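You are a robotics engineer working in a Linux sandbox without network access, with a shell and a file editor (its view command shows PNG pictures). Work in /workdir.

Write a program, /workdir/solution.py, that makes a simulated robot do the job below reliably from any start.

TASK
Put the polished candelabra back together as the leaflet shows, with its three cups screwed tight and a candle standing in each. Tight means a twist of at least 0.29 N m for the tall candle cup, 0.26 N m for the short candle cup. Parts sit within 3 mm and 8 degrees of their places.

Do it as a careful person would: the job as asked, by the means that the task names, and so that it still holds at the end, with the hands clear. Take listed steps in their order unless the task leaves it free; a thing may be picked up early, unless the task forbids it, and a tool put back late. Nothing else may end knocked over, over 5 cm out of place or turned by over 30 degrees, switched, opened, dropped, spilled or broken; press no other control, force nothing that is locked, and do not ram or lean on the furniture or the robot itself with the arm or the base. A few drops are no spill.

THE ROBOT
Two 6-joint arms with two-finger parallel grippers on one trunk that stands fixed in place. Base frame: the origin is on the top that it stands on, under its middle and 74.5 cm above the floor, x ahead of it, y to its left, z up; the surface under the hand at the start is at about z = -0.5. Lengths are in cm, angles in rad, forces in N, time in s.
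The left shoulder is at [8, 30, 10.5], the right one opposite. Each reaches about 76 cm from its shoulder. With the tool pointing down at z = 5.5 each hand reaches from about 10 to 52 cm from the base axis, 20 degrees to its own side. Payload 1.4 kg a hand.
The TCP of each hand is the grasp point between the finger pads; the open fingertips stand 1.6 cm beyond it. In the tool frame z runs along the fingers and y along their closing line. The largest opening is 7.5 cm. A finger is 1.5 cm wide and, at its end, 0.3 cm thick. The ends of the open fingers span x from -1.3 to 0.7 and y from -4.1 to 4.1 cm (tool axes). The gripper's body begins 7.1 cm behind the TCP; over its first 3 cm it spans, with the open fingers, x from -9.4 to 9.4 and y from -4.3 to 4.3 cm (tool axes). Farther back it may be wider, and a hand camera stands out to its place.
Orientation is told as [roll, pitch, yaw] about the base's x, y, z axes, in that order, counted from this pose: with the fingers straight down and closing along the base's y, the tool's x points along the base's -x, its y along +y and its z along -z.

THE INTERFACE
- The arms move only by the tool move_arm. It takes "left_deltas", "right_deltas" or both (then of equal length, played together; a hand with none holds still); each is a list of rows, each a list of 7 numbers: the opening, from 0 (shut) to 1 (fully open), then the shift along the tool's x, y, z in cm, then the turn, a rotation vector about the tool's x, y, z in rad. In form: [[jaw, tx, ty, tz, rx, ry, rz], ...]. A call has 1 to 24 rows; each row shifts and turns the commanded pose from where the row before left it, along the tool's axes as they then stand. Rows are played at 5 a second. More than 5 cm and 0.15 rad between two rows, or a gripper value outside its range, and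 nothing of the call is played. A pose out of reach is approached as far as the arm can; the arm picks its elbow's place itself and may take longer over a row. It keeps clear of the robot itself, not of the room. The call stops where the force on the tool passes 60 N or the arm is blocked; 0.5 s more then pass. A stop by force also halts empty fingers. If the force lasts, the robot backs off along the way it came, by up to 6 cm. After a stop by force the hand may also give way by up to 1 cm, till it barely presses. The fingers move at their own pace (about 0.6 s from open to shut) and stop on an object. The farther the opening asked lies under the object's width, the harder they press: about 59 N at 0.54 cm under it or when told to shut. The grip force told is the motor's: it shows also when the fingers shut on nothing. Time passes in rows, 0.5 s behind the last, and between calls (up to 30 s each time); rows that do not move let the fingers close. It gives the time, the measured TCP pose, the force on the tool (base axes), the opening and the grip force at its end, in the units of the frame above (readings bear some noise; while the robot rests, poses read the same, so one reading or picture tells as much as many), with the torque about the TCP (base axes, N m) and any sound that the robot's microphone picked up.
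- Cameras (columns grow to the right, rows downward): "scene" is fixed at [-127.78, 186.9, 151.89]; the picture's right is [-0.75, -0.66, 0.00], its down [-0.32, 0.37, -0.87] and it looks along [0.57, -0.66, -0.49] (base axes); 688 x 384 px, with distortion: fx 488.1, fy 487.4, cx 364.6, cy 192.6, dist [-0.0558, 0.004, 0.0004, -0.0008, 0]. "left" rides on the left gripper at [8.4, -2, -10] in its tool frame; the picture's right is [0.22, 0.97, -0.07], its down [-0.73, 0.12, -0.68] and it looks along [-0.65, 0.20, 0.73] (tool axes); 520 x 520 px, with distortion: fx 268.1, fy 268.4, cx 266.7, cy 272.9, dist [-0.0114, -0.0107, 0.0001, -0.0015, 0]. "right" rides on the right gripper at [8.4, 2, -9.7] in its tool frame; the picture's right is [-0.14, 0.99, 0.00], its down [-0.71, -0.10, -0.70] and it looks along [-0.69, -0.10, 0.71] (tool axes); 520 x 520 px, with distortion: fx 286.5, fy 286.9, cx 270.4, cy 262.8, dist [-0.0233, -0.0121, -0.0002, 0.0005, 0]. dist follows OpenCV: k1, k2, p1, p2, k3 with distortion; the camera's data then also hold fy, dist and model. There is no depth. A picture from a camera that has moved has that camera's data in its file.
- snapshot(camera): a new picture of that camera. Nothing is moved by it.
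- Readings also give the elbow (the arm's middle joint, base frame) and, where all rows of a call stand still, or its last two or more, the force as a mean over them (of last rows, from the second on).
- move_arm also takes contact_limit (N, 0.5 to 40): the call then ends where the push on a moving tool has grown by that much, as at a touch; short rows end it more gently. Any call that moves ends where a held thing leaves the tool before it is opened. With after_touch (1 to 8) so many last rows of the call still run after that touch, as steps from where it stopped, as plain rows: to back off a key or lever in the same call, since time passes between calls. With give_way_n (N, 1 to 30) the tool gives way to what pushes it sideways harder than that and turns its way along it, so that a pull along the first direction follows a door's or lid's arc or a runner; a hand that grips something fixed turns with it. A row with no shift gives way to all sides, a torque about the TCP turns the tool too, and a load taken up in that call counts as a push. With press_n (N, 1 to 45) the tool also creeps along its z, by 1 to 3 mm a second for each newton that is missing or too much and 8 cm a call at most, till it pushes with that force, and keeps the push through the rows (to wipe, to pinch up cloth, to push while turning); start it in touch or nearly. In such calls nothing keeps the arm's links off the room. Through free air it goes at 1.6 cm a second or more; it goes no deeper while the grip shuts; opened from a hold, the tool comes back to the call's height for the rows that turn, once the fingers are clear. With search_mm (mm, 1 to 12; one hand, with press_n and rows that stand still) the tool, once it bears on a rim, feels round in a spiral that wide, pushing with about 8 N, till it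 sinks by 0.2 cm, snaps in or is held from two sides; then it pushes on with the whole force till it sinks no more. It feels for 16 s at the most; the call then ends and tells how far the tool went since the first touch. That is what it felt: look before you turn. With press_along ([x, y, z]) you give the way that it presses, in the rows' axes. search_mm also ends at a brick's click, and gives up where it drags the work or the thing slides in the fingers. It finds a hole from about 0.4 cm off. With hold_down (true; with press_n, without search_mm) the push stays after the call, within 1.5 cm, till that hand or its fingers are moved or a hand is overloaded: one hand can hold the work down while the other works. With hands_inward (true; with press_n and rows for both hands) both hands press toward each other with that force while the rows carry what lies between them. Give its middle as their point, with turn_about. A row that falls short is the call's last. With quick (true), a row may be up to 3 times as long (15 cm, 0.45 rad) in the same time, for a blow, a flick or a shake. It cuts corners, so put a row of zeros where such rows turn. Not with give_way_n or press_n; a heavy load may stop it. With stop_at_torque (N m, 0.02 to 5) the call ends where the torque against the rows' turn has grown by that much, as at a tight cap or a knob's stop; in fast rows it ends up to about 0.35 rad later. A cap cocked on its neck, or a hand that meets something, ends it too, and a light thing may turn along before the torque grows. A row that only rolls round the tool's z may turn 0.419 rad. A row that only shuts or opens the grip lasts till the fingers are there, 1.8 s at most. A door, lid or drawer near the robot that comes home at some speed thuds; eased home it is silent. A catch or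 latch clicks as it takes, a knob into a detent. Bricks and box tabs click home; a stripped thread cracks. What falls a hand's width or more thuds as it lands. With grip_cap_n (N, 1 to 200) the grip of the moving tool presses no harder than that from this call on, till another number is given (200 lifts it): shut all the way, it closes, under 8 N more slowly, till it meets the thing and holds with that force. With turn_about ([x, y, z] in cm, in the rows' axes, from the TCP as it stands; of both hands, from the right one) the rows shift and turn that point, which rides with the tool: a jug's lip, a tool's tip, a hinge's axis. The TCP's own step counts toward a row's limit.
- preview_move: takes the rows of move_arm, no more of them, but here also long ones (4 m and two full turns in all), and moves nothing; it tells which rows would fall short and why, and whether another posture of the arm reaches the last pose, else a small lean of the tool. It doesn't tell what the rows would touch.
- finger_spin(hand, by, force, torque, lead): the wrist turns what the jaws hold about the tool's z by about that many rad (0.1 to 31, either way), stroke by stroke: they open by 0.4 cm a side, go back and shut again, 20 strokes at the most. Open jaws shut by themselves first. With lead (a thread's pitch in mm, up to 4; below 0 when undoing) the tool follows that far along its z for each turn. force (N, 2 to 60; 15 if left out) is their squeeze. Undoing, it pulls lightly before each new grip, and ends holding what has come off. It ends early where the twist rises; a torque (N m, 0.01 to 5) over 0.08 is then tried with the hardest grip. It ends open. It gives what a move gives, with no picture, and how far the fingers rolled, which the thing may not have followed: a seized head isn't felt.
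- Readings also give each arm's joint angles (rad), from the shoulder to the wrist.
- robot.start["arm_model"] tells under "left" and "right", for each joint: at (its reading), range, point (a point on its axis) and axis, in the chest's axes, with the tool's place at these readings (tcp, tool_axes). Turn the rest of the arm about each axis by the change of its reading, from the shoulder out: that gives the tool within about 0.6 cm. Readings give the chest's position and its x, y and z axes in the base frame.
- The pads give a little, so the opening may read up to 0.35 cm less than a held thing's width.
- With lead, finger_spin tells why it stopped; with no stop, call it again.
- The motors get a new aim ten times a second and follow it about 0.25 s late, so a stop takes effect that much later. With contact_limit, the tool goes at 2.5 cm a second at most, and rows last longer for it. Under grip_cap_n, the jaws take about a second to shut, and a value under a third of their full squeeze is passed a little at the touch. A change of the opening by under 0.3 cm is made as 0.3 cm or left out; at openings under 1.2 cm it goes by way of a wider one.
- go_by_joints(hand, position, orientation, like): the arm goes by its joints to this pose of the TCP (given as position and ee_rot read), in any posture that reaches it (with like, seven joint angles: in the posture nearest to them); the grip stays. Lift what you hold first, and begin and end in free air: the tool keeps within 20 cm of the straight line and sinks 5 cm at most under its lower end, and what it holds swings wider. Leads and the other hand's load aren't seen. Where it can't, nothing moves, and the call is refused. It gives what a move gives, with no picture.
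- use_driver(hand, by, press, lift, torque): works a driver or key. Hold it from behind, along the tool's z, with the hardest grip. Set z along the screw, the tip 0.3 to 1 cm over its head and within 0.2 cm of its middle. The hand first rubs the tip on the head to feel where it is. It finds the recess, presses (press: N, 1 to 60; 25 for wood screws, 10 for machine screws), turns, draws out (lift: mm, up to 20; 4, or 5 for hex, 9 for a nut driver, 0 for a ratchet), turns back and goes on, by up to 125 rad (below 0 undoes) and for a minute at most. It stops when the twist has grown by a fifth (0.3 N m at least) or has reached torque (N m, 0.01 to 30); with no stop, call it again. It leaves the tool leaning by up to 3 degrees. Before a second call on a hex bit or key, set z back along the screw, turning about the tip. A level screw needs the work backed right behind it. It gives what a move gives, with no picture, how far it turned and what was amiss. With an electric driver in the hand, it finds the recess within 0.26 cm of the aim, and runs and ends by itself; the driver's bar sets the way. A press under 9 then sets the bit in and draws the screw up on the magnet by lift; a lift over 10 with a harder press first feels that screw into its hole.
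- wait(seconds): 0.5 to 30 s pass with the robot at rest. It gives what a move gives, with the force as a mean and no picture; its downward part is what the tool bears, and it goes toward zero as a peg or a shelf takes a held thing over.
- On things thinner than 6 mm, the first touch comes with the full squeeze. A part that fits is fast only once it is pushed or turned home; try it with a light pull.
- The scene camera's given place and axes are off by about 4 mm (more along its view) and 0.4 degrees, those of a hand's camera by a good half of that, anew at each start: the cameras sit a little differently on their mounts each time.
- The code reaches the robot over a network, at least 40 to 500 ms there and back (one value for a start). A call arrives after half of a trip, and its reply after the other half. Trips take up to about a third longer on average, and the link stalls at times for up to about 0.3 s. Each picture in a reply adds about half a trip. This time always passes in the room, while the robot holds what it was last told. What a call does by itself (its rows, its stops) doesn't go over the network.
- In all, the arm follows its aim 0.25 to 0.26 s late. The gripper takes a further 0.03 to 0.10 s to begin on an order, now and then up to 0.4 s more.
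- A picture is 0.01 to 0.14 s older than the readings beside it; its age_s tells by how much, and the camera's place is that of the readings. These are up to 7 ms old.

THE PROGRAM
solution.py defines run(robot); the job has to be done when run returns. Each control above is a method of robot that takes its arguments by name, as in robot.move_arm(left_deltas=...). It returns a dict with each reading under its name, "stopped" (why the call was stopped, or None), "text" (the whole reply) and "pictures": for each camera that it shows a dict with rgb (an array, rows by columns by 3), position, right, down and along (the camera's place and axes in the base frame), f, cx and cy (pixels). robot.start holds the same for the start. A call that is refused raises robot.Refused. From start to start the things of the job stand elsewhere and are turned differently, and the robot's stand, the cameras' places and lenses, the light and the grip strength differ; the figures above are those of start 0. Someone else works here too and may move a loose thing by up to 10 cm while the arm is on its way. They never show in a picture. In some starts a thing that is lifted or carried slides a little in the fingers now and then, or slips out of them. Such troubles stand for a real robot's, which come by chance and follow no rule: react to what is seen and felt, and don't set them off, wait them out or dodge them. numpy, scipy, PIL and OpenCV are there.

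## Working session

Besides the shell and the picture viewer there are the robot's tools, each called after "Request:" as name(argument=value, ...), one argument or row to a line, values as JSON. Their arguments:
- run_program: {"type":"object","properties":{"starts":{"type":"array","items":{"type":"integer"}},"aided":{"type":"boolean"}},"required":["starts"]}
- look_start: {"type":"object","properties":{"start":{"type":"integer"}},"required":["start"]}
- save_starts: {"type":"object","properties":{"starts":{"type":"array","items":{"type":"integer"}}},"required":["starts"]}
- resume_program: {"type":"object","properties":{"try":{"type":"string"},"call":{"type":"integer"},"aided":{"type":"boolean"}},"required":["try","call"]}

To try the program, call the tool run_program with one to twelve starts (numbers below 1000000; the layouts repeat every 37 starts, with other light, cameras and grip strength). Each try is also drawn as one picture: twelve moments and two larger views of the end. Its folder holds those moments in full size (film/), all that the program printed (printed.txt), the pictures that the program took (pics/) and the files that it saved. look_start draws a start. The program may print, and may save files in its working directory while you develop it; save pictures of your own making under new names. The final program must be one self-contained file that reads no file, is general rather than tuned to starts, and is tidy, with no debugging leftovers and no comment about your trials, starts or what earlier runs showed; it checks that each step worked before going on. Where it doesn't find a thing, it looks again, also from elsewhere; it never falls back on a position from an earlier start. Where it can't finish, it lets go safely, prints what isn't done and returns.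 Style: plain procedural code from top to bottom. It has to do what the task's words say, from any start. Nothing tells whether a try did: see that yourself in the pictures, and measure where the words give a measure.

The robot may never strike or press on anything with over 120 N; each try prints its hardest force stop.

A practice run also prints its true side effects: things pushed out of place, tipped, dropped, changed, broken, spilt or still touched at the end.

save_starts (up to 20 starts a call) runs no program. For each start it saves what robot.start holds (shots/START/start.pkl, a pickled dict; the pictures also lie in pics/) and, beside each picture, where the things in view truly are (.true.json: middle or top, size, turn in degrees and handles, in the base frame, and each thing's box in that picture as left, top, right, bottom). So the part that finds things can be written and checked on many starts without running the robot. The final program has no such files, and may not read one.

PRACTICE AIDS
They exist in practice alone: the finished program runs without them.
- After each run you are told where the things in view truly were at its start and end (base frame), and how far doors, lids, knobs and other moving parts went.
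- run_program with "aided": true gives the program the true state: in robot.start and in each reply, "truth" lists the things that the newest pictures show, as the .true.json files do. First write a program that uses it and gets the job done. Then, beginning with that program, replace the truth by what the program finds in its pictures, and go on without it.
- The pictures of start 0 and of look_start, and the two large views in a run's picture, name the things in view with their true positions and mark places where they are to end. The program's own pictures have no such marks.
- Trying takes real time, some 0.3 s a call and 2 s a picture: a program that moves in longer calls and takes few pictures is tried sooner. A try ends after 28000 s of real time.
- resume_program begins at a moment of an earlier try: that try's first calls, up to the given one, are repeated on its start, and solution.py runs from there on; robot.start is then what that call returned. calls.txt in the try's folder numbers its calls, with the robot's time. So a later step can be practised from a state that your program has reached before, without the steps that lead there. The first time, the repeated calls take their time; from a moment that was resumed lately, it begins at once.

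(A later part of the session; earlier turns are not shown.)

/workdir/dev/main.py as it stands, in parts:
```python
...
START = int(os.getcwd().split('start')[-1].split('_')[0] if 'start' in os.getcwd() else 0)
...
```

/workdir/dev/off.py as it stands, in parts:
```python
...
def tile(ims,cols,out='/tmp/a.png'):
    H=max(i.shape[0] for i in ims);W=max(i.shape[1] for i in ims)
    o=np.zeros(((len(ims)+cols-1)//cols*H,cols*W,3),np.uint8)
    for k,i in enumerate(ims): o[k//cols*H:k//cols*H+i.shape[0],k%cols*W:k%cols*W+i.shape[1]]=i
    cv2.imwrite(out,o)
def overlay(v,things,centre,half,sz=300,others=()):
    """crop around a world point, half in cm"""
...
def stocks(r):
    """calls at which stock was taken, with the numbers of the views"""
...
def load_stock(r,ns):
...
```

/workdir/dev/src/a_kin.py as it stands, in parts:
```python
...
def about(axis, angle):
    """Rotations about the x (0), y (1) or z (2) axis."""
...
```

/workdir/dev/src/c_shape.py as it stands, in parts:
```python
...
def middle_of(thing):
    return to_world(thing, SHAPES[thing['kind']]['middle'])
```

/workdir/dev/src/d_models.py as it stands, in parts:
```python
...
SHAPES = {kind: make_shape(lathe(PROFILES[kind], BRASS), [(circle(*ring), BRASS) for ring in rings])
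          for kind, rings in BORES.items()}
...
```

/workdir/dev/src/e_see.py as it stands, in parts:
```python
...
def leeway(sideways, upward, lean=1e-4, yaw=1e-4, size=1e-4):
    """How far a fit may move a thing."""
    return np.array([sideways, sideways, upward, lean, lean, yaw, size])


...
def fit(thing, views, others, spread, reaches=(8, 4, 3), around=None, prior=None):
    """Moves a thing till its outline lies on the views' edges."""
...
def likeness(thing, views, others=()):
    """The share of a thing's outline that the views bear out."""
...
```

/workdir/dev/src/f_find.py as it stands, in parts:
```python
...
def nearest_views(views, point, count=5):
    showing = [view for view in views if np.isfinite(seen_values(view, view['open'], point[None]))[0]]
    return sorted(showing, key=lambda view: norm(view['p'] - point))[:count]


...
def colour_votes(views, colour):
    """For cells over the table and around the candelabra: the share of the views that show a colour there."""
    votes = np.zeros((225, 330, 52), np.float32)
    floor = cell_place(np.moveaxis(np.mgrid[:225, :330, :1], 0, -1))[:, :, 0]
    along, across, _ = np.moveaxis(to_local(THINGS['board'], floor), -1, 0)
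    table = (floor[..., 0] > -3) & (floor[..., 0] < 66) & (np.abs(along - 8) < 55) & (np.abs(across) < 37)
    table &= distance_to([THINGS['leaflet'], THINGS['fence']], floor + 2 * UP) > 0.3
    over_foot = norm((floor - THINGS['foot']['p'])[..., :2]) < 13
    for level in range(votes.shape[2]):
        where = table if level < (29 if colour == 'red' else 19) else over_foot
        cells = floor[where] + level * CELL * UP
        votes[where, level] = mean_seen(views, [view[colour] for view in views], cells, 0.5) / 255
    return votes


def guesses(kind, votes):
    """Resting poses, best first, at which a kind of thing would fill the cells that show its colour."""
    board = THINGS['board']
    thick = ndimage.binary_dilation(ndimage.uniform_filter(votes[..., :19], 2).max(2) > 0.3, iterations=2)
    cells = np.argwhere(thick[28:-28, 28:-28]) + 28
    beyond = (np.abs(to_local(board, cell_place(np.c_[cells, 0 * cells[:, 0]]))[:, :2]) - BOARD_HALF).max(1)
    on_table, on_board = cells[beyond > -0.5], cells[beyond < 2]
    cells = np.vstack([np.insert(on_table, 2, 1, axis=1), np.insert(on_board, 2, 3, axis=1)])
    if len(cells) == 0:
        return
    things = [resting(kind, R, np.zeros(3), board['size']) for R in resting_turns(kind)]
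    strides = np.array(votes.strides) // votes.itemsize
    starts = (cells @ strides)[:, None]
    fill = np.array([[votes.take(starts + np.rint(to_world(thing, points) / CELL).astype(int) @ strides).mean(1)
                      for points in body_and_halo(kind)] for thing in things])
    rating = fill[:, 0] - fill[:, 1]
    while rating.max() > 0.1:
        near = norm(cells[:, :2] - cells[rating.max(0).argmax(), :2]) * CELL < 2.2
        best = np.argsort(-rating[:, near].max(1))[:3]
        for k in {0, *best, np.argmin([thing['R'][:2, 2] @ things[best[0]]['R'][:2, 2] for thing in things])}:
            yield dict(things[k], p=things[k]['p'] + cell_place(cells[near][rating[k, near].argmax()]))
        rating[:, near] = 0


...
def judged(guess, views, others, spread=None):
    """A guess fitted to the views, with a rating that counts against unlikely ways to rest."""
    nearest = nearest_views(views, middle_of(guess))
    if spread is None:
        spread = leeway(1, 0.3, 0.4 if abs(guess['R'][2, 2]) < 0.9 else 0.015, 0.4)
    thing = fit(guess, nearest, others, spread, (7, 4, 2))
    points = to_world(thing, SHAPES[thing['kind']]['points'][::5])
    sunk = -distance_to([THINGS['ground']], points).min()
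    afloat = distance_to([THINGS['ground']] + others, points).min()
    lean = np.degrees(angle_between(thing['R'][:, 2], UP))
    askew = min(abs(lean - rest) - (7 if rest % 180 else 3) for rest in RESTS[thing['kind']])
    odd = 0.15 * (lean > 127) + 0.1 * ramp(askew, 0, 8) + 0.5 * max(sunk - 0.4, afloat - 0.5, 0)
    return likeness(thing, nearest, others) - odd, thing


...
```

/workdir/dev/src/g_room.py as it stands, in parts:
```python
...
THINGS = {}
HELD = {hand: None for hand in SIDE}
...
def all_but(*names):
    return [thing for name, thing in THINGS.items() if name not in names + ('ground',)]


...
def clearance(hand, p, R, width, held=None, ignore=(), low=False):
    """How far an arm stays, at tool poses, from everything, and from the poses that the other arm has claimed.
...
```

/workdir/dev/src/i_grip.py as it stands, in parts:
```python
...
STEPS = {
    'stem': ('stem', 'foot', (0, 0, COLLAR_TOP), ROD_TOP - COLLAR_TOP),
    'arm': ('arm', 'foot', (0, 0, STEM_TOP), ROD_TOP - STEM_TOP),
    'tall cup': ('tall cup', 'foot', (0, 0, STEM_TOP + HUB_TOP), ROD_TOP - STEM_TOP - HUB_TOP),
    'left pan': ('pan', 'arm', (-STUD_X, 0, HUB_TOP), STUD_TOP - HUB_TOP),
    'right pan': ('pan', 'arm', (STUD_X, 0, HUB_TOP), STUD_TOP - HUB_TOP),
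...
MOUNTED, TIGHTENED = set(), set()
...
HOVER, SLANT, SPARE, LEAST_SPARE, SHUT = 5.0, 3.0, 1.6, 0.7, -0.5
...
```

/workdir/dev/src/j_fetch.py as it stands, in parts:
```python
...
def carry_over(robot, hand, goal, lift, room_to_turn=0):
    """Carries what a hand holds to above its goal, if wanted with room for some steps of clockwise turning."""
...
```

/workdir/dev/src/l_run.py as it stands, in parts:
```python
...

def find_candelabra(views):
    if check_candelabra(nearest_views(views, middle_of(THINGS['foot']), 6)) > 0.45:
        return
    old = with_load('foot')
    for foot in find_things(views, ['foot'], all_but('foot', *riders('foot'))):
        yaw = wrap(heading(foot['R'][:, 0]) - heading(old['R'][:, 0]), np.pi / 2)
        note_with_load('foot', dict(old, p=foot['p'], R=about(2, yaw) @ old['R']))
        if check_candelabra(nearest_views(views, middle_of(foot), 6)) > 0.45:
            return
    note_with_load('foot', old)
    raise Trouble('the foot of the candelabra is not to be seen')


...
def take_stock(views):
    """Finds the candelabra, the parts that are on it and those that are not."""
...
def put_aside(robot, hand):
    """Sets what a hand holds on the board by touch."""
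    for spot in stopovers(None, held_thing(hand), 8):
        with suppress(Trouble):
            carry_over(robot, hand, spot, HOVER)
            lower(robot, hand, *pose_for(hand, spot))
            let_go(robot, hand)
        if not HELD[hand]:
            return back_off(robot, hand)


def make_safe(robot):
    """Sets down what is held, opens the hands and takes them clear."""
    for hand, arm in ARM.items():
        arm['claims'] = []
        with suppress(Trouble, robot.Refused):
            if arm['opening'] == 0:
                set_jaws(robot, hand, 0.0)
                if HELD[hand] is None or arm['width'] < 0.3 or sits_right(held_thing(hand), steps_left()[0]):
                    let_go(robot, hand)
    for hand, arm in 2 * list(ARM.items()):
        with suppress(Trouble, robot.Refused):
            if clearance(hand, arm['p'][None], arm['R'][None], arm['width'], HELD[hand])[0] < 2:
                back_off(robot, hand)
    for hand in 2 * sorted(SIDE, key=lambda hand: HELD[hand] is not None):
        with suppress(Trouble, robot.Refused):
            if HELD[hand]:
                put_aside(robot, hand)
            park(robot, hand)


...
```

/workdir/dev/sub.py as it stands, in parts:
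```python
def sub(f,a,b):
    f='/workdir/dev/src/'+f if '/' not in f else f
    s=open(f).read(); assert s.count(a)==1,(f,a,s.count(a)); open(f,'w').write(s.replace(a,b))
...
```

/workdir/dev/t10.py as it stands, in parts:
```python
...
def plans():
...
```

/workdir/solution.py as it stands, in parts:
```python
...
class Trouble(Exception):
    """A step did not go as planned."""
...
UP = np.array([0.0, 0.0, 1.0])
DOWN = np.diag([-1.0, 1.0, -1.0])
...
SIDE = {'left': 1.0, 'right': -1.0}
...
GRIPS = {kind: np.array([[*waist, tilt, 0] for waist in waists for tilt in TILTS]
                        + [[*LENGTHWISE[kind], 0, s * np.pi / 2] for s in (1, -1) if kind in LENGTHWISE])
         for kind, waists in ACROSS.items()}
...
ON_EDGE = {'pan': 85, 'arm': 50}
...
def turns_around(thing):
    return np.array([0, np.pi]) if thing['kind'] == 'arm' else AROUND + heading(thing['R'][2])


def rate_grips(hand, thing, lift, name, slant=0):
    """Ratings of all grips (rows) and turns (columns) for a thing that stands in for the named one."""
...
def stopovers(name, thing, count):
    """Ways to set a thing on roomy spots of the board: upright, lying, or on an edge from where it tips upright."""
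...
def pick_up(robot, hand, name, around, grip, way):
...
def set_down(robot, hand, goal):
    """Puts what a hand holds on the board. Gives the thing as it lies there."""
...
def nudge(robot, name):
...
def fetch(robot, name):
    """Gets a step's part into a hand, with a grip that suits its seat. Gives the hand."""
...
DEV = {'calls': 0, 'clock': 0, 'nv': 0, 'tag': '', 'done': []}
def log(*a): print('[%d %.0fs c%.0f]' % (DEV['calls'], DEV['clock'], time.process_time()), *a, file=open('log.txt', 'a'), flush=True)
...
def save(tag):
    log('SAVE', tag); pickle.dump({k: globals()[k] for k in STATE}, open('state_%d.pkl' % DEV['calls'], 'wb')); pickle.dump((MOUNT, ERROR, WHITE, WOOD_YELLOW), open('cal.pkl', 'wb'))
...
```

```bash
cd /workdir/dev; cat src/g_room.py src/h_move.py
```

```text
# ---------------------------------------------------------------- keeping clear

THINGS = {}
HELD = {hand: None for hand in SIDE}
ARM = {hand: {} for hand in SIDE}
PARK = [-0.15, -0.4, 1.2, 1.0, 0, 0]
SHUNNED = []

# The robot keeps its hands, as they are read, out of these.
STAND = [make_thing('plinth', shoulder(hand) * [1, 1, 0], np.eye(3)) for hand in SIDE]
STAND.append(make_thing('mast', [0, 0, 0], np.eye(3)))

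# Balls (x, y, z, radius) that fill a finger, from its pad outward, and the rest of the hand, in the tool's axes.
FINGER_BALLS = np.array([
    [0.4, 0.15, 1.3, 0.3], [-0.3, 0.15, 1.3, 0.3], [0.4, 0.2, 0.6, 0.3], [-0.3, 0.2, 0.6, 0.3], [-1.0, 0.2, 0.6, 0.3],
    [0.35, 0.3, -0.2, 0.35], [-0.7, 0.3, -0.2, 0.35], [-1.7, 0.3, -0.2, 0.35], [0.3, 0.4, -1.2, 0.45],
    [-1.2, 0.4, -1.2, 0.45], [-2.6, 0.4, -1.2, 0.45], [0.1, 0.65, -2.4, 0.65], [-1.8, 0.6, -2.4, 0.6],
    [-3.7, 0.5, -2.4, 0.5], [-0.2, 0.95, -3.7, 0.95], [-2.6, 0.8, -3.7, 0.8], [-4.9, 0.6, -3.8, 0.6],
    [-0.4, 1.2, -5.4, 1.2], [-3.0, 1.2, -5.4, 1.2], [-6.2, 0.8, -5.0, 0.9], [-8.5, 0.8, -5.5, 1.0]])
HAND_BALLS = np.array([[x, y, -8.4, 2.2] for x in (-7.4, -4.3, -1.2) for y in (-2.7, 0, 2.7)]
                      + [[-4.4, 0, -12.5, 3.6], [-4.4, 0, -16.6, 3.8], [2.5, 0, -11.5, 2.0], [5.5, 0, -11.5, 2.0]])


def all_but(*names):
    return [thing for name, thing in THINGS.items() if name not in names + ('ground',)]


def hand_balls(hand, width, held=None):
    finger = FINGER_BALLS + [0, width / 2, 0, 0]
    balls = [finger, finger * [1, -1, 1, 1], HAND_BALLS, [[*(MOUNT[hand][0] - 1.3 * MOUNT[hand][1][:, 2]), 2.1]]]
    if held:
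        points = SHAPES[held['kind']]['points']
        balls.append(np.c_[to_world(held, points[np.linspace(0, len(points) - 1, 60).astype(int)]), np.zeros(60)])
    return np.vstack(balls)


def link_balls(hand, q):
    """Middles and radii of balls that fill an arm from the shoulder to the wrist."""
    _, R, joints = forward(hand, q)
    j = np.moveaxis(joints + ERROR[hand][18:21], -2, 0)
    motor = -(R @ about(2, -q[..., 5]))[..., 0]
    middles = [j[k] + (j[k + 1] - j[k]) * t for k in (0, 1) for t in (0, 0.2, 0.4, 0.6, 0.8)]
    middles += [j[2], j[3] + 3.5 * motor, j[3] + 6.5 * motor]
    return np.stack(middles, -2), np.array([4.8, 4.1, 3.8, 3.8, 4.6, 6.5, 5.5, 4.6, 4.1, 3.9, 4.4, 3.3, 3.3])


def arm_balls(hand, p, R):
    balls = hand_balls(hand, ARM[hand]['width'], HELD[hand])
    return np.vstack([np.c_[p + balls[:, :3] @ R.T, balls[:, 3]], np.c_[link_balls(hand, link_angles(hand, p, R))]])


def distance_to(things, points, radii=0.0):
    """How far balls are from the nearest of the things; negative inside."""
    flat, radii = points.reshape(-1, 3), np.broadcast_to(radii, points.shape[:-1]).ravel()
    distance = np.full(len(flat), 99.0)
    for thing in things:
        shape = SHAPES[thing['kind']]
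        local = to_local(thing, flat)
        outside = norm(np.maximum(np.abs(local - shape['middle']) - shape['half'], 0))
        near = np.nonzero(outside < radii + 4)[0]
        for some in np.array_split(near, len(near) // 4000 + 1):
            heights = shape['planes'].astype(np.float32) @ np.c_[local[some], np.ones(len(some))].T.astype(np.float32)
            outside[some] = np.min([piece.max(0) for piece in np.split(heights, shape['starts'][1:])], 0)
        distance = np.minimum(distance, outside * thing['size'])
    return (distance - radii).reshape(points.shape[:-1])


def clearance(hand, p, R, width, held=None, ignore=(), low=False):
    """How far an arm stays, at tool poses, from everything, and from the poses that the other arm has claimed.

    With low, the fingertips may come right down to a surface.
    """
    if not 0 < len(p) <= 150:
        return np.concatenate([[]] + [clearance(hand, p[k:k + 150], R[k:k + 150], width, held, ignore, low)
                                      for k in range(0, len(p), 150)])
    balls = hand_balls(hand, width, held)
    links, link_radii = link_balls(hand, link_angles(hand, p, R))
    middles = np.concatenate([p[:, None] + balls[:, :3] @ inverse(R), links[:, 3:]], 1)
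    radii = np.broadcast_to(np.r_[balls[:, 3], link_radii[3:]], middles.shape[:2])
    gaps = distance_to([THINGS['ground']], middles, radii)
    if low:
        gaps = np.where(radii < 0.4, 10 * gaps + 1.1, gaps)
    things = [THINGS[name] for name in THINGS.keys() - {'ground', *ignore}]
    things += [dict(THINGS[side + ' plate'], kind='plinth') for side in SIDE]
    gaps = np.minimum(gaps, distance_to(things, middles, radii))
    other = ARM[OTHER[hand]]
    others = np.vstack([arm_balls(OTHER[hand], *pose) for pose in [(other['p'], other['R'])] + other['claims']])
    near = cdist(middles.reshape(-1, 3), others[::-4, :3]).min(1).reshape(gaps.shape) < 22
    apart = (cdist(middles[near], others[:, :3]) - others[:, 3]).min(1, initial=99)
    gaps[near] = np.minimum(gaps[near], apart - radii[near] - 0.7)
    own = (norm(middles[:, 30:len(balls), None] - links[:, None, :9]) - link_radii[:9]).min(2) - balls[30:, 3]
    read_p, read_R, joints = forward(hand, motor_angles(hand, p, R))
    barred = distance_to(STAND, read_p[:, None] + balls[:, :3] @ inverse(read_R), balls[:, 3])
    # With its wrist over the shoulder an arm would swing round.
    outboard = norm((joints[:, 3] - shoulder(hand))[:, :2]) - 6
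    return np.c_[gaps, own, barred, outboard].min(1)


def joint_line(hand, start, goal, step=4.8, step_turn=0.145):
    """Joint angles along a line, so that the tool's steps fit into rows."""
    count = 1
    while True:
        q = np.linspace(start, goal, count + 1)
        p, R, _ = forward(hand, q)
        shifts, turns = np.diff(p, axis=0), turn_vector(R[1:] @ inverse(R[:-1]))
        excess = max(norm(shifts).max() / step, norm(turns).max() / step_turn)
        if excess <= 1:
            return q[1:]
        count = max(count + 1, int(count * excess))


def plan_way(hand, start, goal, width):
    """Motor angles by way of which an arm gets to a goal well clear of everything."""
    def gaps(q):
        return clearance(hand, *true_pose(hand, q), width, HELD[hand])

    ends = np.array([start, goal])
    end_gaps = gaps(ends)
    corners = np.array([start, goal, mirrored(hand, PARK)])
    p, R, _ = forward(hand, ends)
    for wanted, count in (2.5, 0), (2.5, 50), (1.5, 120), (0.8, 150):
        drawn_back = p + RANDOM.normal(size=(count // 5, 2, 3)) * 4 + 4 * (UP - R[..., 2])
        retreats = backward(hand, drawn_back, R).reshape(-1, 6)
        nodes = RANDOM.dirichlet([0.5, 0.5, 0.4], count) @ corners
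        nodes += RANDOM.normal(size=(count, 6)) * RANDOM.uniform(0, 0.4, (count, 1))
        nodes[:, 1:4] -= RANDOM.uniform(0, 1, (count, 1)) * [0.3, 0.15, 0.1]
        nodes = np.vstack([corners[2:], retreats, nodes])
        nodes = np.clip(nodes, JOINT_LOW + [0.1, 0.1, 0.6, 0.1, 0.15, 0.05], JOINT_HIGH - 0.1)
        nodes = np.vstack([ends, nodes[(gaps(nodes) > wanted + 1) & (count > 0)]])
        cost = cdist(nodes, nodes, 'minkowski', w=[3, 3, 3, 1, 1, 1]) + 0.3
        checked = set()
        for _ in range(count + 1):
            before = dijkstra(cost, indices=1, return_predecessors=True)[1]
            way = [0]
            while way[-1] not in (1, -9999):
                way.append(before[way[-1]])
            if way[-1] != 1:
                break
            for i, j in zip(way, way[1:]):
                if (i, j) not in checked:
                    q = joint_line(hand, nodes[i], nodes[j], 1.5, 0.1)
                    needed = np.minimum(wanted, (end_gaps - 0.2 + 6 * cdist(q, ends)).min(1))
                    if (gaps(q) < needed).any():
                        cost[i, j] = cost[j, i] = np.inf
                        break
                    checked.add((i, j))
            else:
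                return nodes[way[1:]]
    raise NoWay('there is no free way for the %s arm' % hand)


# ---------------------------------------------------------------- moving

FULL_OPENING = 7.5


def note_readings(reply):
    for hand, arm in ARM.items():
        arm['q'] = backward(hand, *read_pose(reply, hand))
        arm['p'], arm['R'] = true_pose(hand, arm['q'])
        arm['width'], arm['joints'] = reply[hand + '_gripper_width'], reply[hand + '_joint angles']


def rows_through(hand, angles, opening):
    """The rows that lead an arm from its commanded pose through motor angles."""
    poses = [ARM[hand]['aim'], *zip(*forward(hand, angles)[:2])]
    return {hand + '_deltas': [np.r_[opening / FULL_OPENING, (p - last_p) @ last_R, turn_vector(last_R.T @ R)].tolist()
                               for (last_p, last_R), (p, R) in zip(poses, poses[1:])]}


def play(robot, hand, angles, **options):
    """Commands an arm through motor angles, one for each row. Gives the last reply."""
    arm = ARM[hand]
    angles = np.vstack([joint_line(hand, a, b) for a, b in zip([aimed_angles(hand), *angles], angles)])
    for batch in np.array_split(angles, (len(angles) + 23) // 24):
        reply = robot.move_arm(**rows_through(hand, batch, arm['opening']), **options)
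        note_readings(reply)
        arm['aim'] = forward(hand, batch[-1])[:2]
        if reply['stopped'] or 'out of reach' in reply['text']:
            arm['aim'] = read_pose(reply, hand)
            break
    return reply


def sure(reply):
    if reply['stopped']:
        raise Trouble('a move was stopped: %s' % reply['stopped'])


def aimed_angles(hand):
    return backward(hand, *ARM[hand]['aim'])


def sweep(robot, hand, goal):
    """Moves the joints straight to motor angles, and eases in so that the arm does not swing."""
    start = aimed_angles(hand)
    q = np.vstack([start, joint_line(hand, start, goal)])
    sure(play(robot, hand, np.vstack([q[1:-1], q[-1] + np.outer([0.45, 0.12, 0, 0], q[-2] - q[-1])])))


def regain_aim(robot, hand):
    """Rows that fall short shift the commanded pose. If that shows, commands the pose at which the free arm stands."""
    arm = ARM[hand]
    if np.abs(arm['q'] - aimed_angles(hand)).max() > 0.025:
        log('REGAIN', hand, np.degrees(arm['q'] - aimed_angles(hand)))  #dev
        p, R = arm['aim'] = forward(hand, arm['q'])[:2]
        with suppress(robot.Refused):
            note_readings(robot.go_by_joints(hand=hand, position=p.tolist(), like=arm['joints'],
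                                             orientation=Rotation.from_matrix(R @ DOWN).as_euler('xyz').tolist()))


def travel(robot, hand, goal, opening=None):
    """Takes an arm through free air to motor angles. Fingers that hold something stay shut."""
    arm = ARM[hand]
    if HELD[hand] or opening is None:
        opening = arm['opening']
    regain_aim(robot, hand)
    way = plan_way(hand, arm['q'], goal, max(arm['width'], opening))
    arm.update(opening=opening, sag=np.zeros(6))
    for q in way:
        sweep(robot, hand, q)
        regain_aim(robot, hand)
        if np.abs(arm['q'] - q).max() > 0.08:
            raise Trouble('the %s arm did not get where it was sent' % hand)


def follow(robot, hand, p, R, **options):
    """Leads the tool through true poses, one for each row."""
    return play(robot, hand, motor_angles(hand, np.array(p), np.array(R)) + ARM[hand]['sag'], **options)


def glide(robot, hand, p, R, step=1.0, **options):
    """Moves the tool straight to a true pose."""
    arm = ARM[hand]
    rotation = turn_vector(R @ arm['R'].T)
    share = np.linspace(0, 1, int(max(norm(p - arm['p']) / step, norm(rotation) / 0.08)) + 2)[1:, None]
    return follow(robot, hand, arm['p'] + share * (p - arm['p']), turn(share * rotation) @ arm['R'], **options)


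def trim(hand, p, R, gain):
    """Learns by how much the soft joints fall short of a pose that they were sent to."""
    arm = ARM[hand]
    arm['sag'] = np.clip(arm['sag'] + gain * (motor_angles(hand, p, R) - arm['q']), -0.05, 0.05)


def reach(robot, hand, p, R, tolerance):
    """Glides to a pose, and goes on till the readings are there or the hand touches something just short of it."""
    allowed = 1.4
    for gain in 0.8, 0.6, 0.5, 0.5, 0:
        reply = glide(robot, hand, p, R)
        sure(reply)
        miss, touching = ARM[hand]['p'] - p, norm(reply[hand + '_ft_force']) > 14
        if norm(miss * [1, 1, 0.5]) < tolerance + 0.3 * touching:
            break
        if norm(miss) > allowed:
            SHUNNED.append((hand, p, R))
            ARM[hand]['sag'] = np.zeros(6)
            raise Trouble('the %s arm is held back' % hand)
        allowed = max(0.65, 0.7 * norm(miss))
        trim(hand, p, R, gain)


def set_jaws(robot, hand, opening, **options):
    ARM[hand]['opening'] = opening
    return play(robot, hand, [aimed_angles(hand)], **options)


def park(robot, hand):
    if norm(ARM[hand]['q'] - mirrored(hand, PARK)) > 0.1:
        travel(robot, hand, mirrored(hand, PARK))


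def park_both(robot):
    """Either arm may be in the other's way."""
    with suppress(NoWay):
        park(robot, 'left')
    park(robot, 'right')
    park(robot, 'left')


# ---------------------------------------------------------------- looking

def both_hands():
    return [thing for arm in ARM.values() for thing in hand_things(arm['p'], arm['R'], arm['width'])]


def take_view(robot, hand):
    view = make_view(hand, robot.snapshot(camera=hand)['pictures'][hand], ARM[hand]['width'])
    view['hands'] = both_hands()
    mark_open(view, hand_things(*view['tool'], view['width']))
    if WOOD_YELLOW:
        mark_colours(view)
    return view


def both_views(robot, hand='left'):
    return [take_view(robot, hand), take_view(robot, OTHER[hand])]


def viewpoints(hand, target, liking, ignore):
    """A few good motor angles at which a hand's camera sees a point. Liking rates the camera's offsets from it."""
    arm, other, count = ARM[hand], ARM[OTHER[hand]], 16000
    outward = unit(RANDOM.normal(size=(count, 3)))
    outward[:, 2] = np.abs(outward[:, 2]) - 0.1
    outward = unit(outward)
    offsets = outward * RANDOM.uniform(11, 30, (count, 1))
    spots = unit(np.c_[RANDOM.uniform(-0.45, 0.45, count), RANDOM.uniform(-0.55, -0.25, count), np.ones(count)])
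    sight = spots @ MOUNT[hand][1].T
    R = turn(outward * RANDOM.uniform(-np.pi, np.pi, (count, 1))) @ turn(
        unit(np.cross(outward, sight)) * angle_between(sight, -outward)[:, None])
    p = target + offsets - R @ MOUNT[hand][0]
    q = backward(hand, p, R)
    rating = np.where(joint_margin(hand, p, R) > 0.06, liking(offsets) - 0.25 * norm(q - arm['q']), -np.inf)
    best = np.argsort(-rating)[:np.isfinite(rating).sum()]
    screens = hand_things(other['p'], other['R'], other['width']) + all_but(*ignore) + [THINGS['ground']]
    best = best[cast(target, outward[best], screens)[0] > norm(offsets[best])][:900]
    best = best[clearance(hand, p[best], R[best], FULL_OPENING) > 2.0][:200]
    goals = motor_angles(hand, p[best], R[best])
    straight = np.ones(len(best), bool)
    for share in np.linspace(0.96, 0.3, 12):
        between = arm['q'] + share * (goals[straight] - arm['q'])
        straight[straight] = clearance(hand, *true_pose(hand, between), FULL_OPENING) > 1.9
    return [*goals[np.argsort(-rating[best] - 1.5 * straight)[:1]], *goals[straight][:2], *goals[:60:20]]


def look_at(robot, hand, target, liking, ignore):
    """Brings a hand's camera to a good place to see a point, if there is one."""
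    for goal in viewpoints(hand, target, liking, ignore):
        with suppress(NoWay):
            return travel(robot, hand, goal, FULL_OPENING)
```

```bash
cd /workdir/dev; cat src/i_grip.py; cat final.py
```

```text
# ---------------------------------------------------------------- choosing grips

STEM_TOP, CUP_DEPTH, THREAD = COLLAR_TOP + 5.72, 2.1, 0.43

# The leaflet's steps: the kind of part, what carries it, its seat there, and how far it goes down onto or into that.
STEPS = {
    'stem': ('stem', 'foot', (0, 0, COLLAR_TOP), ROD_TOP - COLLAR_TOP),
    'arm': ('arm', 'foot', (0, 0, STEM_TOP), ROD_TOP - STEM_TOP),
    'tall cup': ('tall cup', 'foot', (0, 0, STEM_TOP + HUB_TOP), ROD_TOP - STEM_TOP - HUB_TOP),
    'left pan': ('pan', 'arm', (-STUD_X, 0, HUB_TOP), STUD_TOP - HUB_TOP),
    'right pan': ('pan', 'arm', (STUD_X, 0, HUB_TOP), STUD_TOP - HUB_TOP),
    'left cup': ('short cup', 'arm', (-STUD_X, 0, HUB_TOP + PAN_FLOOR), STUD_TOP - HUB_TOP - PAN_FLOOR),
    'right cup': ('short cup', 'arm', (STUD_X, 0, HUB_TOP + PAN_FLOOR), STUD_TOP - HUB_TOP - PAN_FLOOR),
    'left candle': ('candle', 'left cup', (0, 0, 3.8 - CUP_DEPTH), CUP_DEPTH),
    'middle candle': ('candle', 'tall cup', (0, 0, 5.2 - CUP_DEPTH), CUP_DEPTH),
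    'right candle': ('candle', 'right cup', (0, 0, 3.8 - CUP_DEPTH), CUP_DEPTH),
}
HELD_DOWN_BY = {'stem': 'arm', 'arm': 'tall cup', 'left pan': 'left cup', 'right pan': 'right cup'}
MOUNTED, TIGHTENED = set(), set()

# A grip: the height on the part's axis where it is held, the x and z of the pads that come there, the width there,
# a drawback, the tilt about the closing line (0 is along the axis; more brings the camera down) and that line's slope.
TILTS = np.arange(-3.1, 3.15, 0.1)
ACROSS = {'stem': [(2.2, -0.1, 0.4, 3.5, 0)],
          'arm': [(0.95, 0.15, 1.0, 2.7, 0)],
          'arm end': [(0.75, 0.15, 1.0, 2.7, 0)],
          'tall cup': [(4.5, -0.25, 0.6, 2.9, 0), (2.65, -0.1, 0.4, 4.7, 0.4)],
          'pan': [(0.95, 0.15, 1.0, 5.0, 0)],
          'short cup': [(2.9, -0.25, 0.6, 2.9, 0), (2.9, 0, 0.8, 2.9, 0.4), (0.4, 0, 1.0, 2.1, 2.5)],
          'candle': [(6.5, -0.2, 0.2, 2.0, 0), (6.0, 0, 0.9, 2.0, 0.4), (9.0, 0, 0.9, 2.0, 2), (1.2, 0, 0.9, 2.0, 2)]}
LENGTHWISE = {'stem': (2.86, 0, 0.8, 5.72, 0.4), 'tall cup': (2.6, 0, 0.8, 5.2, 0.4),
              'short cup': (1.9, 0, 0.8, 3.8, 0.4), 'arm': (0.56, 0, 1.3, 1.3, 0.4)}
GRIPS = {kind: np.array([[*waist, tilt, 0] for waist in waists for tilt in TILTS]
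                        + [[*LENGTHWISE[kind], 0, s * np.pi / 2] for s in (1, -1) if kind in LENGTHWISE])
         for kind, waists in ACROSS.items()}
WIDTH, DRAWBACK, TILT = 3, 4, 5
AROUND = np.radians(np.arange(0, 360, 10))
ON_EDGE = {'pan': 85, 'arm': 50}
HOVER, SLANT, SPARE, LEAST_SPARE, SHUT = 5.0, 3.0, 1.6, 0.7, -0.5


def seat(name):
    """The part of a step as it is to sit."""
    kind, carrier, place, _ = STEPS[name]
    return dict(THINGS[carrier], kind=kind, p=to_world(THINGS[carrier], place))


def entry_depth(name):
    return STEPS[name][3] * THINGS['foot']['size']


def grip_poses(thing, around, grips):
    """Tool poses that hold a thing with grips, turned around its axis."""
    height, x, z, _, _, tilt, slope = np.moveaxis(np.asarray(grips, float), -1, 0)
    R = thing['R'] @ about(2, around) @ about(0, slope) @ about(1, -tilt) @ DOWN
    return to_world(thing, height[..., None] * UP) - R[..., 0] * x[..., None] - R[..., 2] * z[..., None], R


def way_out(R, slant=0):
    """A way for open fingers to slide past what lies between them: the steepest, or one slanted back along them."""
    return unit(UP - R[..., 1] * R[..., 2:, 1] - slant * R[..., 2])


def rate_poses(hand, p, R, widths, lift, bodies=(), ignore=(), slant=0):
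    """How well an arm can come down to tool poses and close on the bodies there; -inf where it cannot."""
    way, slope = way_out(R, slant), np.abs(R[:, 2, 1])
    margin = np.minimum(joint_margin(hand, p, R), joint_margin(hand, p + lift * way, R))
    rating = np.full(len(p), -np.inf)
    for width in np.unique(widths):
        good = np.nonzero((margin > 0.03) & (slope < 0.8) & (widths == width))[0]
        balls = hand_balls(hand, width + 0.5)
        good = good[distance_to(bodies, p[good, None] + balls[:, :3] @ inverse(R[good]), balls[:, 3]).min(1) > 0]
        gap = np.full(len(good), 1.4)
        for height in np.linspace(0, lift, 3):
            if len(good):
                gap = np.minimum(gap, clearance(hand, p[good] + height * way[good], R[good], width + LEAST_SPARE,
                                                ignore=ignore, low=True))
                good, gap = good[gap > 0.05], gap[gap > 0.05]
        rating[good] = 2 * np.log(gap / 1.4) + np.log(np.minimum(margin[good], 0.2) / 0.2)
    for shunned_hand, shunned_p, shunned_R in SHUNNED:
        rating -= 4 * (shunned_hand == hand) * (norm(p - shunned_p) < 3) * (norm(norm(R - shunned_R)) < 0.6)
    return rating - 3 * slope - 0.05 * norm(link_angles(hand, p, R)[:, 4:])


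def turns_around(thing):
    return np.array([0, np.pi]) if thing['kind'] == 'arm' else AROUND + heading(thing['R'][2])


def rate_grips(hand, thing, lift, name, slant=0):
    """Ratings of all grips (rows) and turns (columns) for a thing that stands in for the named one."""
    grips = GRIPS[thing['kind']]
    k, around = grid(np.arange(len(grips)), turns_around(thing))
    body = THINGS['arm'] if thing['kind'] == 'arm end' else thing
    p, R = grip_poses(thing, around, grips[k])
    rating = rate_poses(hand, p, R, grips[k, WIDTH] * thing['size'], lift, [body], [name], slant)
    return (rating - grips[k, DRAWBACK]).reshape(len(grips), -1)


def stopovers(name, thing, count):
    """Ways to set a thing on roomy spots of the board: upright, lying, or on an edge from where it tips upright."""
    places = to_world(THINGS['board'], np.c_[tuple(grid(np.arange(-26, 27, 2), np.arange(-10, 9, 2), [0]))])
    room = distance_to(all_but(name), places + UP)
    spots = []
    while len(spots) < count and room.max() > 2.5:
        spots.append(places[room.argmax()])
        room[norm(places - spots[-1]) < 10] = 0
    kind, yaws = thing['kind'], about(2, np.radians(np.arange(0, 360, 30)))
    turns = list(yaws[:6 if kind == 'arm' else 1])
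    if thing['R'][2, 2] < (-0.3 if kind in ON_EDGE else 0.9):
        turns += list(yaws @ about(0, np.radians(ON_EDGE.get(kind, RESTS[kind][1]))))
    ways = [resting(kind, R, spot, thing['size']) for R in turns for spot in spots]
    return [way for way in ways if distance_to(all_but(name), to_world(way, body_and_halo(kind)[0])).min() > 0.8]


def is_allowed(robot, hand, path, R, opening):
    """Asks the robot whether it lets a hand go along some points."""
    first, *rest = motor_angles(hand, path, np.tile(R, (len(path), 1, 1)))
    angles = np.vstack([np.linspace(aimed_angles(hand), first, 9)[1:], *rest])
    return 'fall short' not in robot.preview_move(**rows_through(hand, angles, min(opening, FULL_OPENING)))['text']


def plan_fetch(robot, name):
    """The hand, turn, grip and way out for a part, and where to set it down first if no grip serves its seat."""
    def ratings(thing, lift=HOVER, slant=0):
        return np.array([rate_grips(hand, thing, lift, name, slant) for hand in SIDE])

    part = THINGS[name]
    grips, turns, steep = GRIPS[part['kind']], turns_around(part), ratings(part)
    here = np.maximum(steep, ratings(part, slant=SLANT) - 1 if steep.max() < -3 else steep)
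    slants = SLANT * (here > steep)
    # With a tilt near 0.6 the hand's camera sees the gap between the part and its seat.
    awkward = np.abs(grips[:, TILT] - 0.6)
    at_seat = ratings(seat(name), entry_depth(name) + 2).max(2)
    spots, onward = [None], [at_seat - 0.8 * awkward - 8 * np.maximum(awkward - 0.5, 0)]
    for _ in range(300):
        if len(spots) == 1 and (here.max(2) + onward[0]).max() < here.max() - 1.5:
            for spot in stopovers(name, part, 4):
                between = ratings(spot).max(2)
                spots.append(spot)
                onward.append(between + grips[:, DRAWBACK] + max((between + onward[0]).max(), -12) - 1.3)
        total = here + np.max(onward, 0)[..., None]
        if total.max() == -np.inf:
            break
        side, k, j = np.unravel_index(total.argmax(), total.shape)
        hand, (p, R) = list(SIDE)[side], grip_poses(part, turns[j], grips[k])
        way = way_out(R, slants[side, k, j])
        if is_allowed(robot, hand, p + np.outer([HOVER, -0.2], way), R, grips[k, WIDTH] + SPARE):
            stopover = spots[np.argmax(onward, 0)[side, k]]; DEV['rating'] = total.max(); log('plan', name, hand, grips[k], '%.1f here %.1f' % (total.max(), here[side, k, j]), 'slant', slants[side, k, j], 'refused', _, stopover and (stopover['p'], stopover['R'][:, 2]))  #dev
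            return hand, turns[j], grips[k], way, spots[np.argmax(onward, 0)[side, k]]
        here[side, max(k - 2, 0):k + 3, max(j - 1, 0):j + 2] -= 0.15
        here[side, k, j] = -np.inf
    return None


import glob,re,sys
s='\n\n\n'.join(open(f).read().strip('\n') for f in sorted(glob.glob('/workdir/dev/src/*.py')))+'\n'
s=s.replace("            if not resumed.pop():  #dev\n    ","")
s=''.join(l for l in s.splitlines(True) if not l.rstrip().endswith('#dev'))
assert not re.search(r'\bDEV\b|[^.]\blog\(|\bshot\(|#dev',s)
open(sys.argv[1],'w').write(s); compile(s,'x','exec')
print(len(s.splitlines()),'lines;',sum(len(l)>120 for l in s.splitlines()),'over 120')
```

```bash
cd /workdir/dev; python3 - <<'EOF'
exec(open('sub.py').read())
sub('l_run.py',"""            if clearance(hand, arm['p'][None], arm['R'][None], arm['width'], HELD[hand])[0] < 2:""",
"""            if HELD[hand] or clearance(hand, arm['p'][None], arm['R'][None], arm['width'])[0] < 2:""")
sub('l_run.py',"carry_over(robot, hand, spot, HOVER)\n            lower","carry_over(robot, hand, spot, 2 * HOVER)\n            lower")
sub('l_run.py','''    board = THINGS['board']
    for name in STEPS.keys() - MOUNTED:''','''    board = find_board_again(views)
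    for name in STEPS.keys() - MOUNTED:''')
sub('l_run.py','''def find_candelabra(views):''','''def find_board_again(views):
    shifted = fit(THINGS['board'], views, [], leeway(2, 1e-4, yaw=0.1), (20, 10, 6, 3))
    if likeness(shifted, views) > likeness(THINGS['board'], views) + 0.15:
        THINGS.update(board=shifted, ground=dict(shifted, kind='ground'))
    return THINGS['board']


def find_candelabra(views):''')
sub('f_find.py',"""    for level in range(votes.shape[2]):
        where = table if level < (29 if colour == 'red' else 19) else over_foot
""","""    tallest = 29 if colour == 'red' else 19
    for level in range(votes.shape[2]):
        where = table if level < tallest else over_foot
""")
EOF
ls ../runs | grep ^030; (OMP_NUM_THREADS=1 python3 t7.py /tmp/a.png 030_start37001 030_start37002 030_start37004 030_start23 2>&1 | cut -c1-220) > /tmp/o1.txt & (OMP_NUM_THREADS=1 python3 t7.py /tmp/b.png 030_start37007 030_start37008 030_start37012 2>&1 | cut -c1-220) > /tmp/o2.txt; wait; cat /tmp/o1.txt /tmp/o2.txt | grep -E '!!|anyhow|Error|Trace'; wc -l /tmp/o1.txt /tmp/o2.txt
```

```text
030_start23
030_start37001
030_start37002
030_start37004
030_start37007
030_start37008
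030_start37012
37001 568 16 3s [] [('right cup', '0.41')] {'right pan'} !! pan [32.59  8.   10.21] t6 e1.0 l-5 !! short cup [32.69  8.21 12.01] t6 e1.0 l-5
37001 1153 16 6s [] [('right candle', '0.13'), ('left cup', '0.63')]  !! stem [33.44 -0.69  6.31] t0 e2.3 l0 !! arm [33.45 -0.79 10.41] t0 e2.4 l0 !! candle [33.55 -0.78 19.61] t0 e2.5 l0 !! pan [32.45  7.67 10.91] t0 e2
37001 1272 13 4s [] []  !! stem [33.44 -0.69  6.31] t0 e2.4 l0 !! arm [33.45 -0.79 10.41] t0 e2.4 l0 !! candle [33.55 -0.78 19.61] t0 e2.5 l0 !! pan [32.45  7.67 10.91] t0 e2.1 l0 !! candle [32.35  7.66 18.51] t0 e2.0 l0
37002 38 16 15s [] [('stem', '0.35')]  !! arm [41.63 32.24  1.49] t0 e1.0 l0
37002 753 16 14s ['candle anyhow 0.46'] [('left candle', '0.17')]  !! candle [29.29 38.97  6.19] t0 e1.2 l1
37002 950 14 15s ['candle anyhow 0.73'] [('right candle', '0.15')] 
37004 38 16 32s ['short cup anyhow 0.93', 'stem anyhow 0.86'] [('stem', '0.21')] 
37004 361 16 12s ['short cup anyhow 0.92'] [('right pan', '0.29')] 
37004 773 16 14s ['candle anyhow 0.68'] [('left candle', '0.17')]  !! candle [44.72 -8.42  8.2 ] t0 e2.0 l1
37007 38 16 19s ['candle likely 0.69', 'candle likely 0.69', 'tall cup anyhow 0.80'] [('stem', '0.24')] 
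37007 408 16 10s ['candle likely 0.66', 'short cup anyhow 0.88'] [('left pan', '0.36')] 
37007 878 16 5s ['candle likely 0.67'] [('left cup', '0.29'), ('right pan', '0.40')] {'left pan', 'right pan'} !! pan [ 36.16 -13.13   0.53] t180 e0.3 l-178
37008 38 16 13s [] [('stem', '0.20')]  !! short cup [16.12 19.63  0.83] t70 e0.2 l18
37008 242 16 5s [] [('left pan', '0.34')]  !! short cup [16.02 19.73  0.83] t69 e0.2 l17
37008 320 16 5s [] [('right pan', '0.41')] {'left pan'} !! short cup [16.02 19.63  0.83] t69 e0.1 l19
37008 431 16 5s ['candle likely 0.66', 'candle likely 0.65'] [('right pan', '0.34')] {'left pan'} !! short cup [16.02 19.63  0.83] t69 e0.3 l18
37008 545 16 5s ['candle likely 0.67'] [('right pan', '0.35')] {'left pan'} !! short cup [16.02 19.63  0.83] t69 e0.1 l16
37012 835 15 24s [] [('middle candle', '0.14')]  !! stem [35.47  0.29  6.4 ] t0 e1.8 l0 !! arm [35.47  0.29 10.5 ] t0 e1.9 l0 !! candle [34.02  8.83 18.6 ] t0 e1.4 l0 !! pan [34.03  8.73 11.  ] t0 e1.5 l0 !! candle [ 30.
37012 956 15 5s [] [('right candle', '0.20')]  !! stem [35.47  0.29  6.4 ] t0 e1.8 l0 !! arm [35.47  0.29 10.5 ] t0 e1.8 l0 !! candle [34.02  8.83 18.6 ] t0 e1.4 l0 !! pan [34.03  8.73 11.  ] t0 e1.4 l0 !! candle [35.47 
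37012 1020 16 4s [] [('right candle', '0.18'), ('left cup', '0.60')]  !! stem [35.47  0.29  6.4 ] t0 e1.8 l0 !! arm [35.47  0.29 10.5 ] t0 e1.9 l0 !! candle [34.02  8.83 18.6 ] t0 e1.5 l0 !! pan [34.03  8.73 11.  ] t0 e1
37012 1088 16 5s ['candle likely 0.69'] [('right candle', '0.17')]  !! stem [35.47  0.29  6.4 ] t0 e1.9 l0 !! arm [35.47  0.29 10.5 ] t0 e1.9 l0 !! candle [34.02  8.83 18.6 ] t0 e1.5 l0 !! pan [34.03  8.73 11.  ] t0 e1.5
37012 1200 16 11s ['candle anyhow 0.48'] [('right candle', '0.14')]  !! stem [35.57  0.2   6.4 ] t0 e2.1 l0 !! arm [35.47  0.29 10.5 ] t0 e2.1 l0 !! candle [34.12  8.73 18.6 ] t0 e1.7 l0 !! pan [34.12  8.73 11.  ] t0 e1.
  34 /tmp/o1.txt
  26 /tmp/o2.txt
  60 total
```

```bash
cd /workdir/dev; cat > /tmp/c3.py <<'EOF'
exec(open('/workdir/dev/off.py').read())
cv2.setNumThreads(1)
L=[]; log=lambda *a:L.append(a); ims=[]
for r,c in (('030_start37007',878),('030_start37007',38),('030_start37008',38),('030_start37002',38),('030_start37012',38),('030_start23',38),('030_start37004',38)):
    S=stocks(r); c=min(S,key=lambda k:abs(k-c)); V,T=load_stock(r,S[c]); take_stock(V)
    for n in 'left pan','right pan':
        if n in MOUNTED or n not in THINGS: continue
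        t=THINGS[n]; o=[]
        if t['p'][2]>5: continue
        for R in np.eye(3),about(0,np.pi):
            g=dict(t,R=R,p=middle_of(t)-t['size']*R@SHAPES['pan']['middle']); ra,x=judged(g,V,all_but(n)); nv=nearest_views(V,middle_of(x))
            o.append('%.2f z%.2f'%(likeness(x,nv,all_but(n)),middle_of(x)[2]-THINGS['board']['p'][2]))
            if len(ims)<20: ims+=[overlay(v,[x],middle_of(x),4,200) for v in (nv*5)[:5]]
        print(r,c,n,o)
tile(ims,5)
EOF
OMP_NUM_THREADS=1 python3 /tmp/c3.py
```

```text
030_start37007 878 right pan ['0.72 z0.36', '0.84 z0.93']
030_start37007 38 left pan ['0.88 z0.72', '0.72 z1.50']
030_start37007 38 right pan ['0.76 z0.75', '0.72 z1.47']
030_start37008 38 left pan ['0.84 z0.72', '0.74 z1.40']
030_start37008 38 right pan ['0.80 z0.53', '0.72 z1.10']
030_start37002 38 left pan ['0.81 z1.11', '0.68 z1.79']
030_start37002 38 right pan ['0.86 z0.99', '0.71 z1.62']
030_start37012 38 left pan ['0.87 z0.60', '0.69 z1.25']
030_start37012 38 right pan ['0.87 z0.57', '0.66 z1.22']
030_start23 38 left pan ['0.83 z0.52', '0.65 z1.19']
030_start23 38 right pan ['0.83 z0.61', '0.67 z1.26']
030_start37004 38 left pan ['0.89 z0.72', '0.72 z1.42']
030_start37004 38 right pan ['0.84 z0.69', '0.71 z1.40']
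```

View /tmp/a.png

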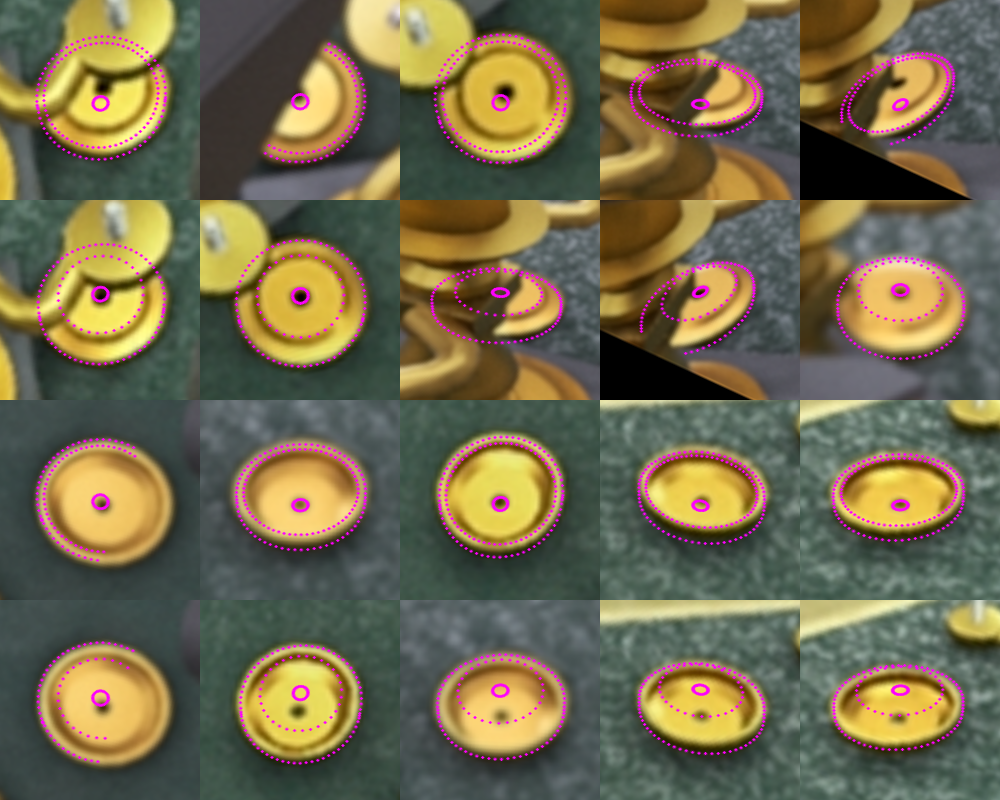

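```bash
cd /workdir/dev; cat > /tmp/c4.py <<'EOF'
exec(open('/workdir/dev/off.py').read())
cv2.setNumThreads(1)
L=[]; log=lambda *a:L.append(a); ims=[]
for r in sys.argv[1:]:
  o=[]
  for c,ns in list(stocks(r).items())[:2]:
    try:
        V,T=load_stock(r,ns)
        if 'right pan' in MOUNTED: continue
        take_stock(V)
    except Exception as e: print(r,c,repr(e)); continue
    for n in 'left pan','right pan':
        if n in MOUNTED or n not in THINGS: continue
        t=THINGS[n]; a=[]
        for R in np.eye(3),about(0,np.pi):
            g=dict(t,R=R,p=middle_of(t)-t['size']*R@SHAPES['pan']['middle']); a.append(judged(g,V,all_but(n))[0])
        o.append(a[1]+.15-a[0])
  print(r,np.array(o),flush=True)
EOF
R=($(ls ../runs | grep -E '^02[679]')); echo ${#R[@]}; OMP_NUM_THREADS=1 timeout 560 python3 /tmp/c4.py ${R[@]:0:12} > /tmp/o1.txt 2>&1 & OMP_NUM_THREADS=1 timeout 560 python3 /tmp/c4.py ${R[@]:12} > /tmp/o2.txt 2>&1; wait; cat /tmp/o1.txt /tmp/o2.txt | cut -c1-150
```

```text
17
026_start37000 []
027_start15 [-0.29 -0.28 -0.25 -0.26]
027_start16 [-0.23 -0.28 -0.3  -0.25]
027_start17 [-0.4  -0.12 -0.1  -0.22]
027_start18 [-0.25 -0.17]
027_start19 [-0.32 -0.22]
027_start20 [-0.14 -0.22]
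029_start17 [-0.36 -0.51]
029_start21 [-0.29 -0.24 -0.3  -0.12]
029_start22 [-0.22 -0.26 -0.24 -0.19]
029_start23 [-0.23 -0.23 -0.17 -0.16]
029_start24 [-0.14 -0.25 -0.16 -0.31]
029_start25 [-0.26 -0.28 -0.28 -0.21]
029_start26 [-0.33 -0.21]
029_start37003 [-0.18 -0.28 -0.19 -0.33]
029_start37006 [-0.33 -0.14 -0.3  -0.19]
029_start54 [-0.36 -0.34 -0.29 -0.28]
```

```bash
cd /workdir/dev; python3 - <<'EOF'
exec(open('sub.py').read())
sub('f_find.py',"""    odd = 0.15 * (lean > 127) + 0.1 * ramp""","""    top_heavy = lean > 127 and thing['kind'] != 'pan'
    odd = 0.15 * top_heavy + 0.1 * ramp""")
EOF
cat >> main.py <<'EOF'
if START // 1000 == 74:
    def flip(robot, name):
        part = THINGS[name]; here = np.array([rate_grips(h, part, HOVER, name) for h in SIDE]); plans = []
        ON_EDGE['pan'] = 115; spots = [s for s in stopovers(name, dict(part, R=about(0, np.pi)), 4) if s['R'][2, 2] < 0]; ON_EDGE['pan'] = 85
        for spot in spots:
            total = here + np.array([rate_grips(h, spot, HOVER, name) for h in SIDE]).max(2)[..., None]; plans.append((total.max(), np.unravel_index(total.argmax(), total.shape), spot))
        r, (s, k, j), spot = max(plans, key=lambda p: p[0]); hand = list(SIDE)[s]; log('FLIP', r, hand, GRIPS['pan'][k])
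        pick_up(robot, hand, name, turns_around(part)[j], GRIPS['pan'][k], UP); set_down(robot, hand, spot); raise Trouble('flipped')
    def mount(robot, name):
        DEV['n'] = DEV.get('n', 0) + 1; DEV['tag'] = 'round %d' % DEV['n']; save(DEV['tag'])
        if DEV['n'] > 7: raise RuntimeError('end')
        down = [n for n in ('left pan', 'right pan') if THINGS[n]['R'][2, 2] < .9]; log('PANS DOWN', down)
        if DEV['n'] == 1: flip(robot, ['left pan', 'right pan'][START % 2])
        if down: fetch(robot, down[0]); raise Trouble('fetched')
        todo = [n for n in ('left cup', 'right pan') if n not in DEV['done']]
        if not todo: raise RuntimeError('end')
        DEV['done'].append(todo[0]); nudge(robot, todo[0]); raise Trouble('nudged')
EOF
./mk.sh main.py; python3 -c "compile(open('/workdir/solution.py').read(),'x','exec')"; df -h /workdir | tail -1
```

```text
ok 0.5
/dev/vda        252G   13G   69G  16% /
```

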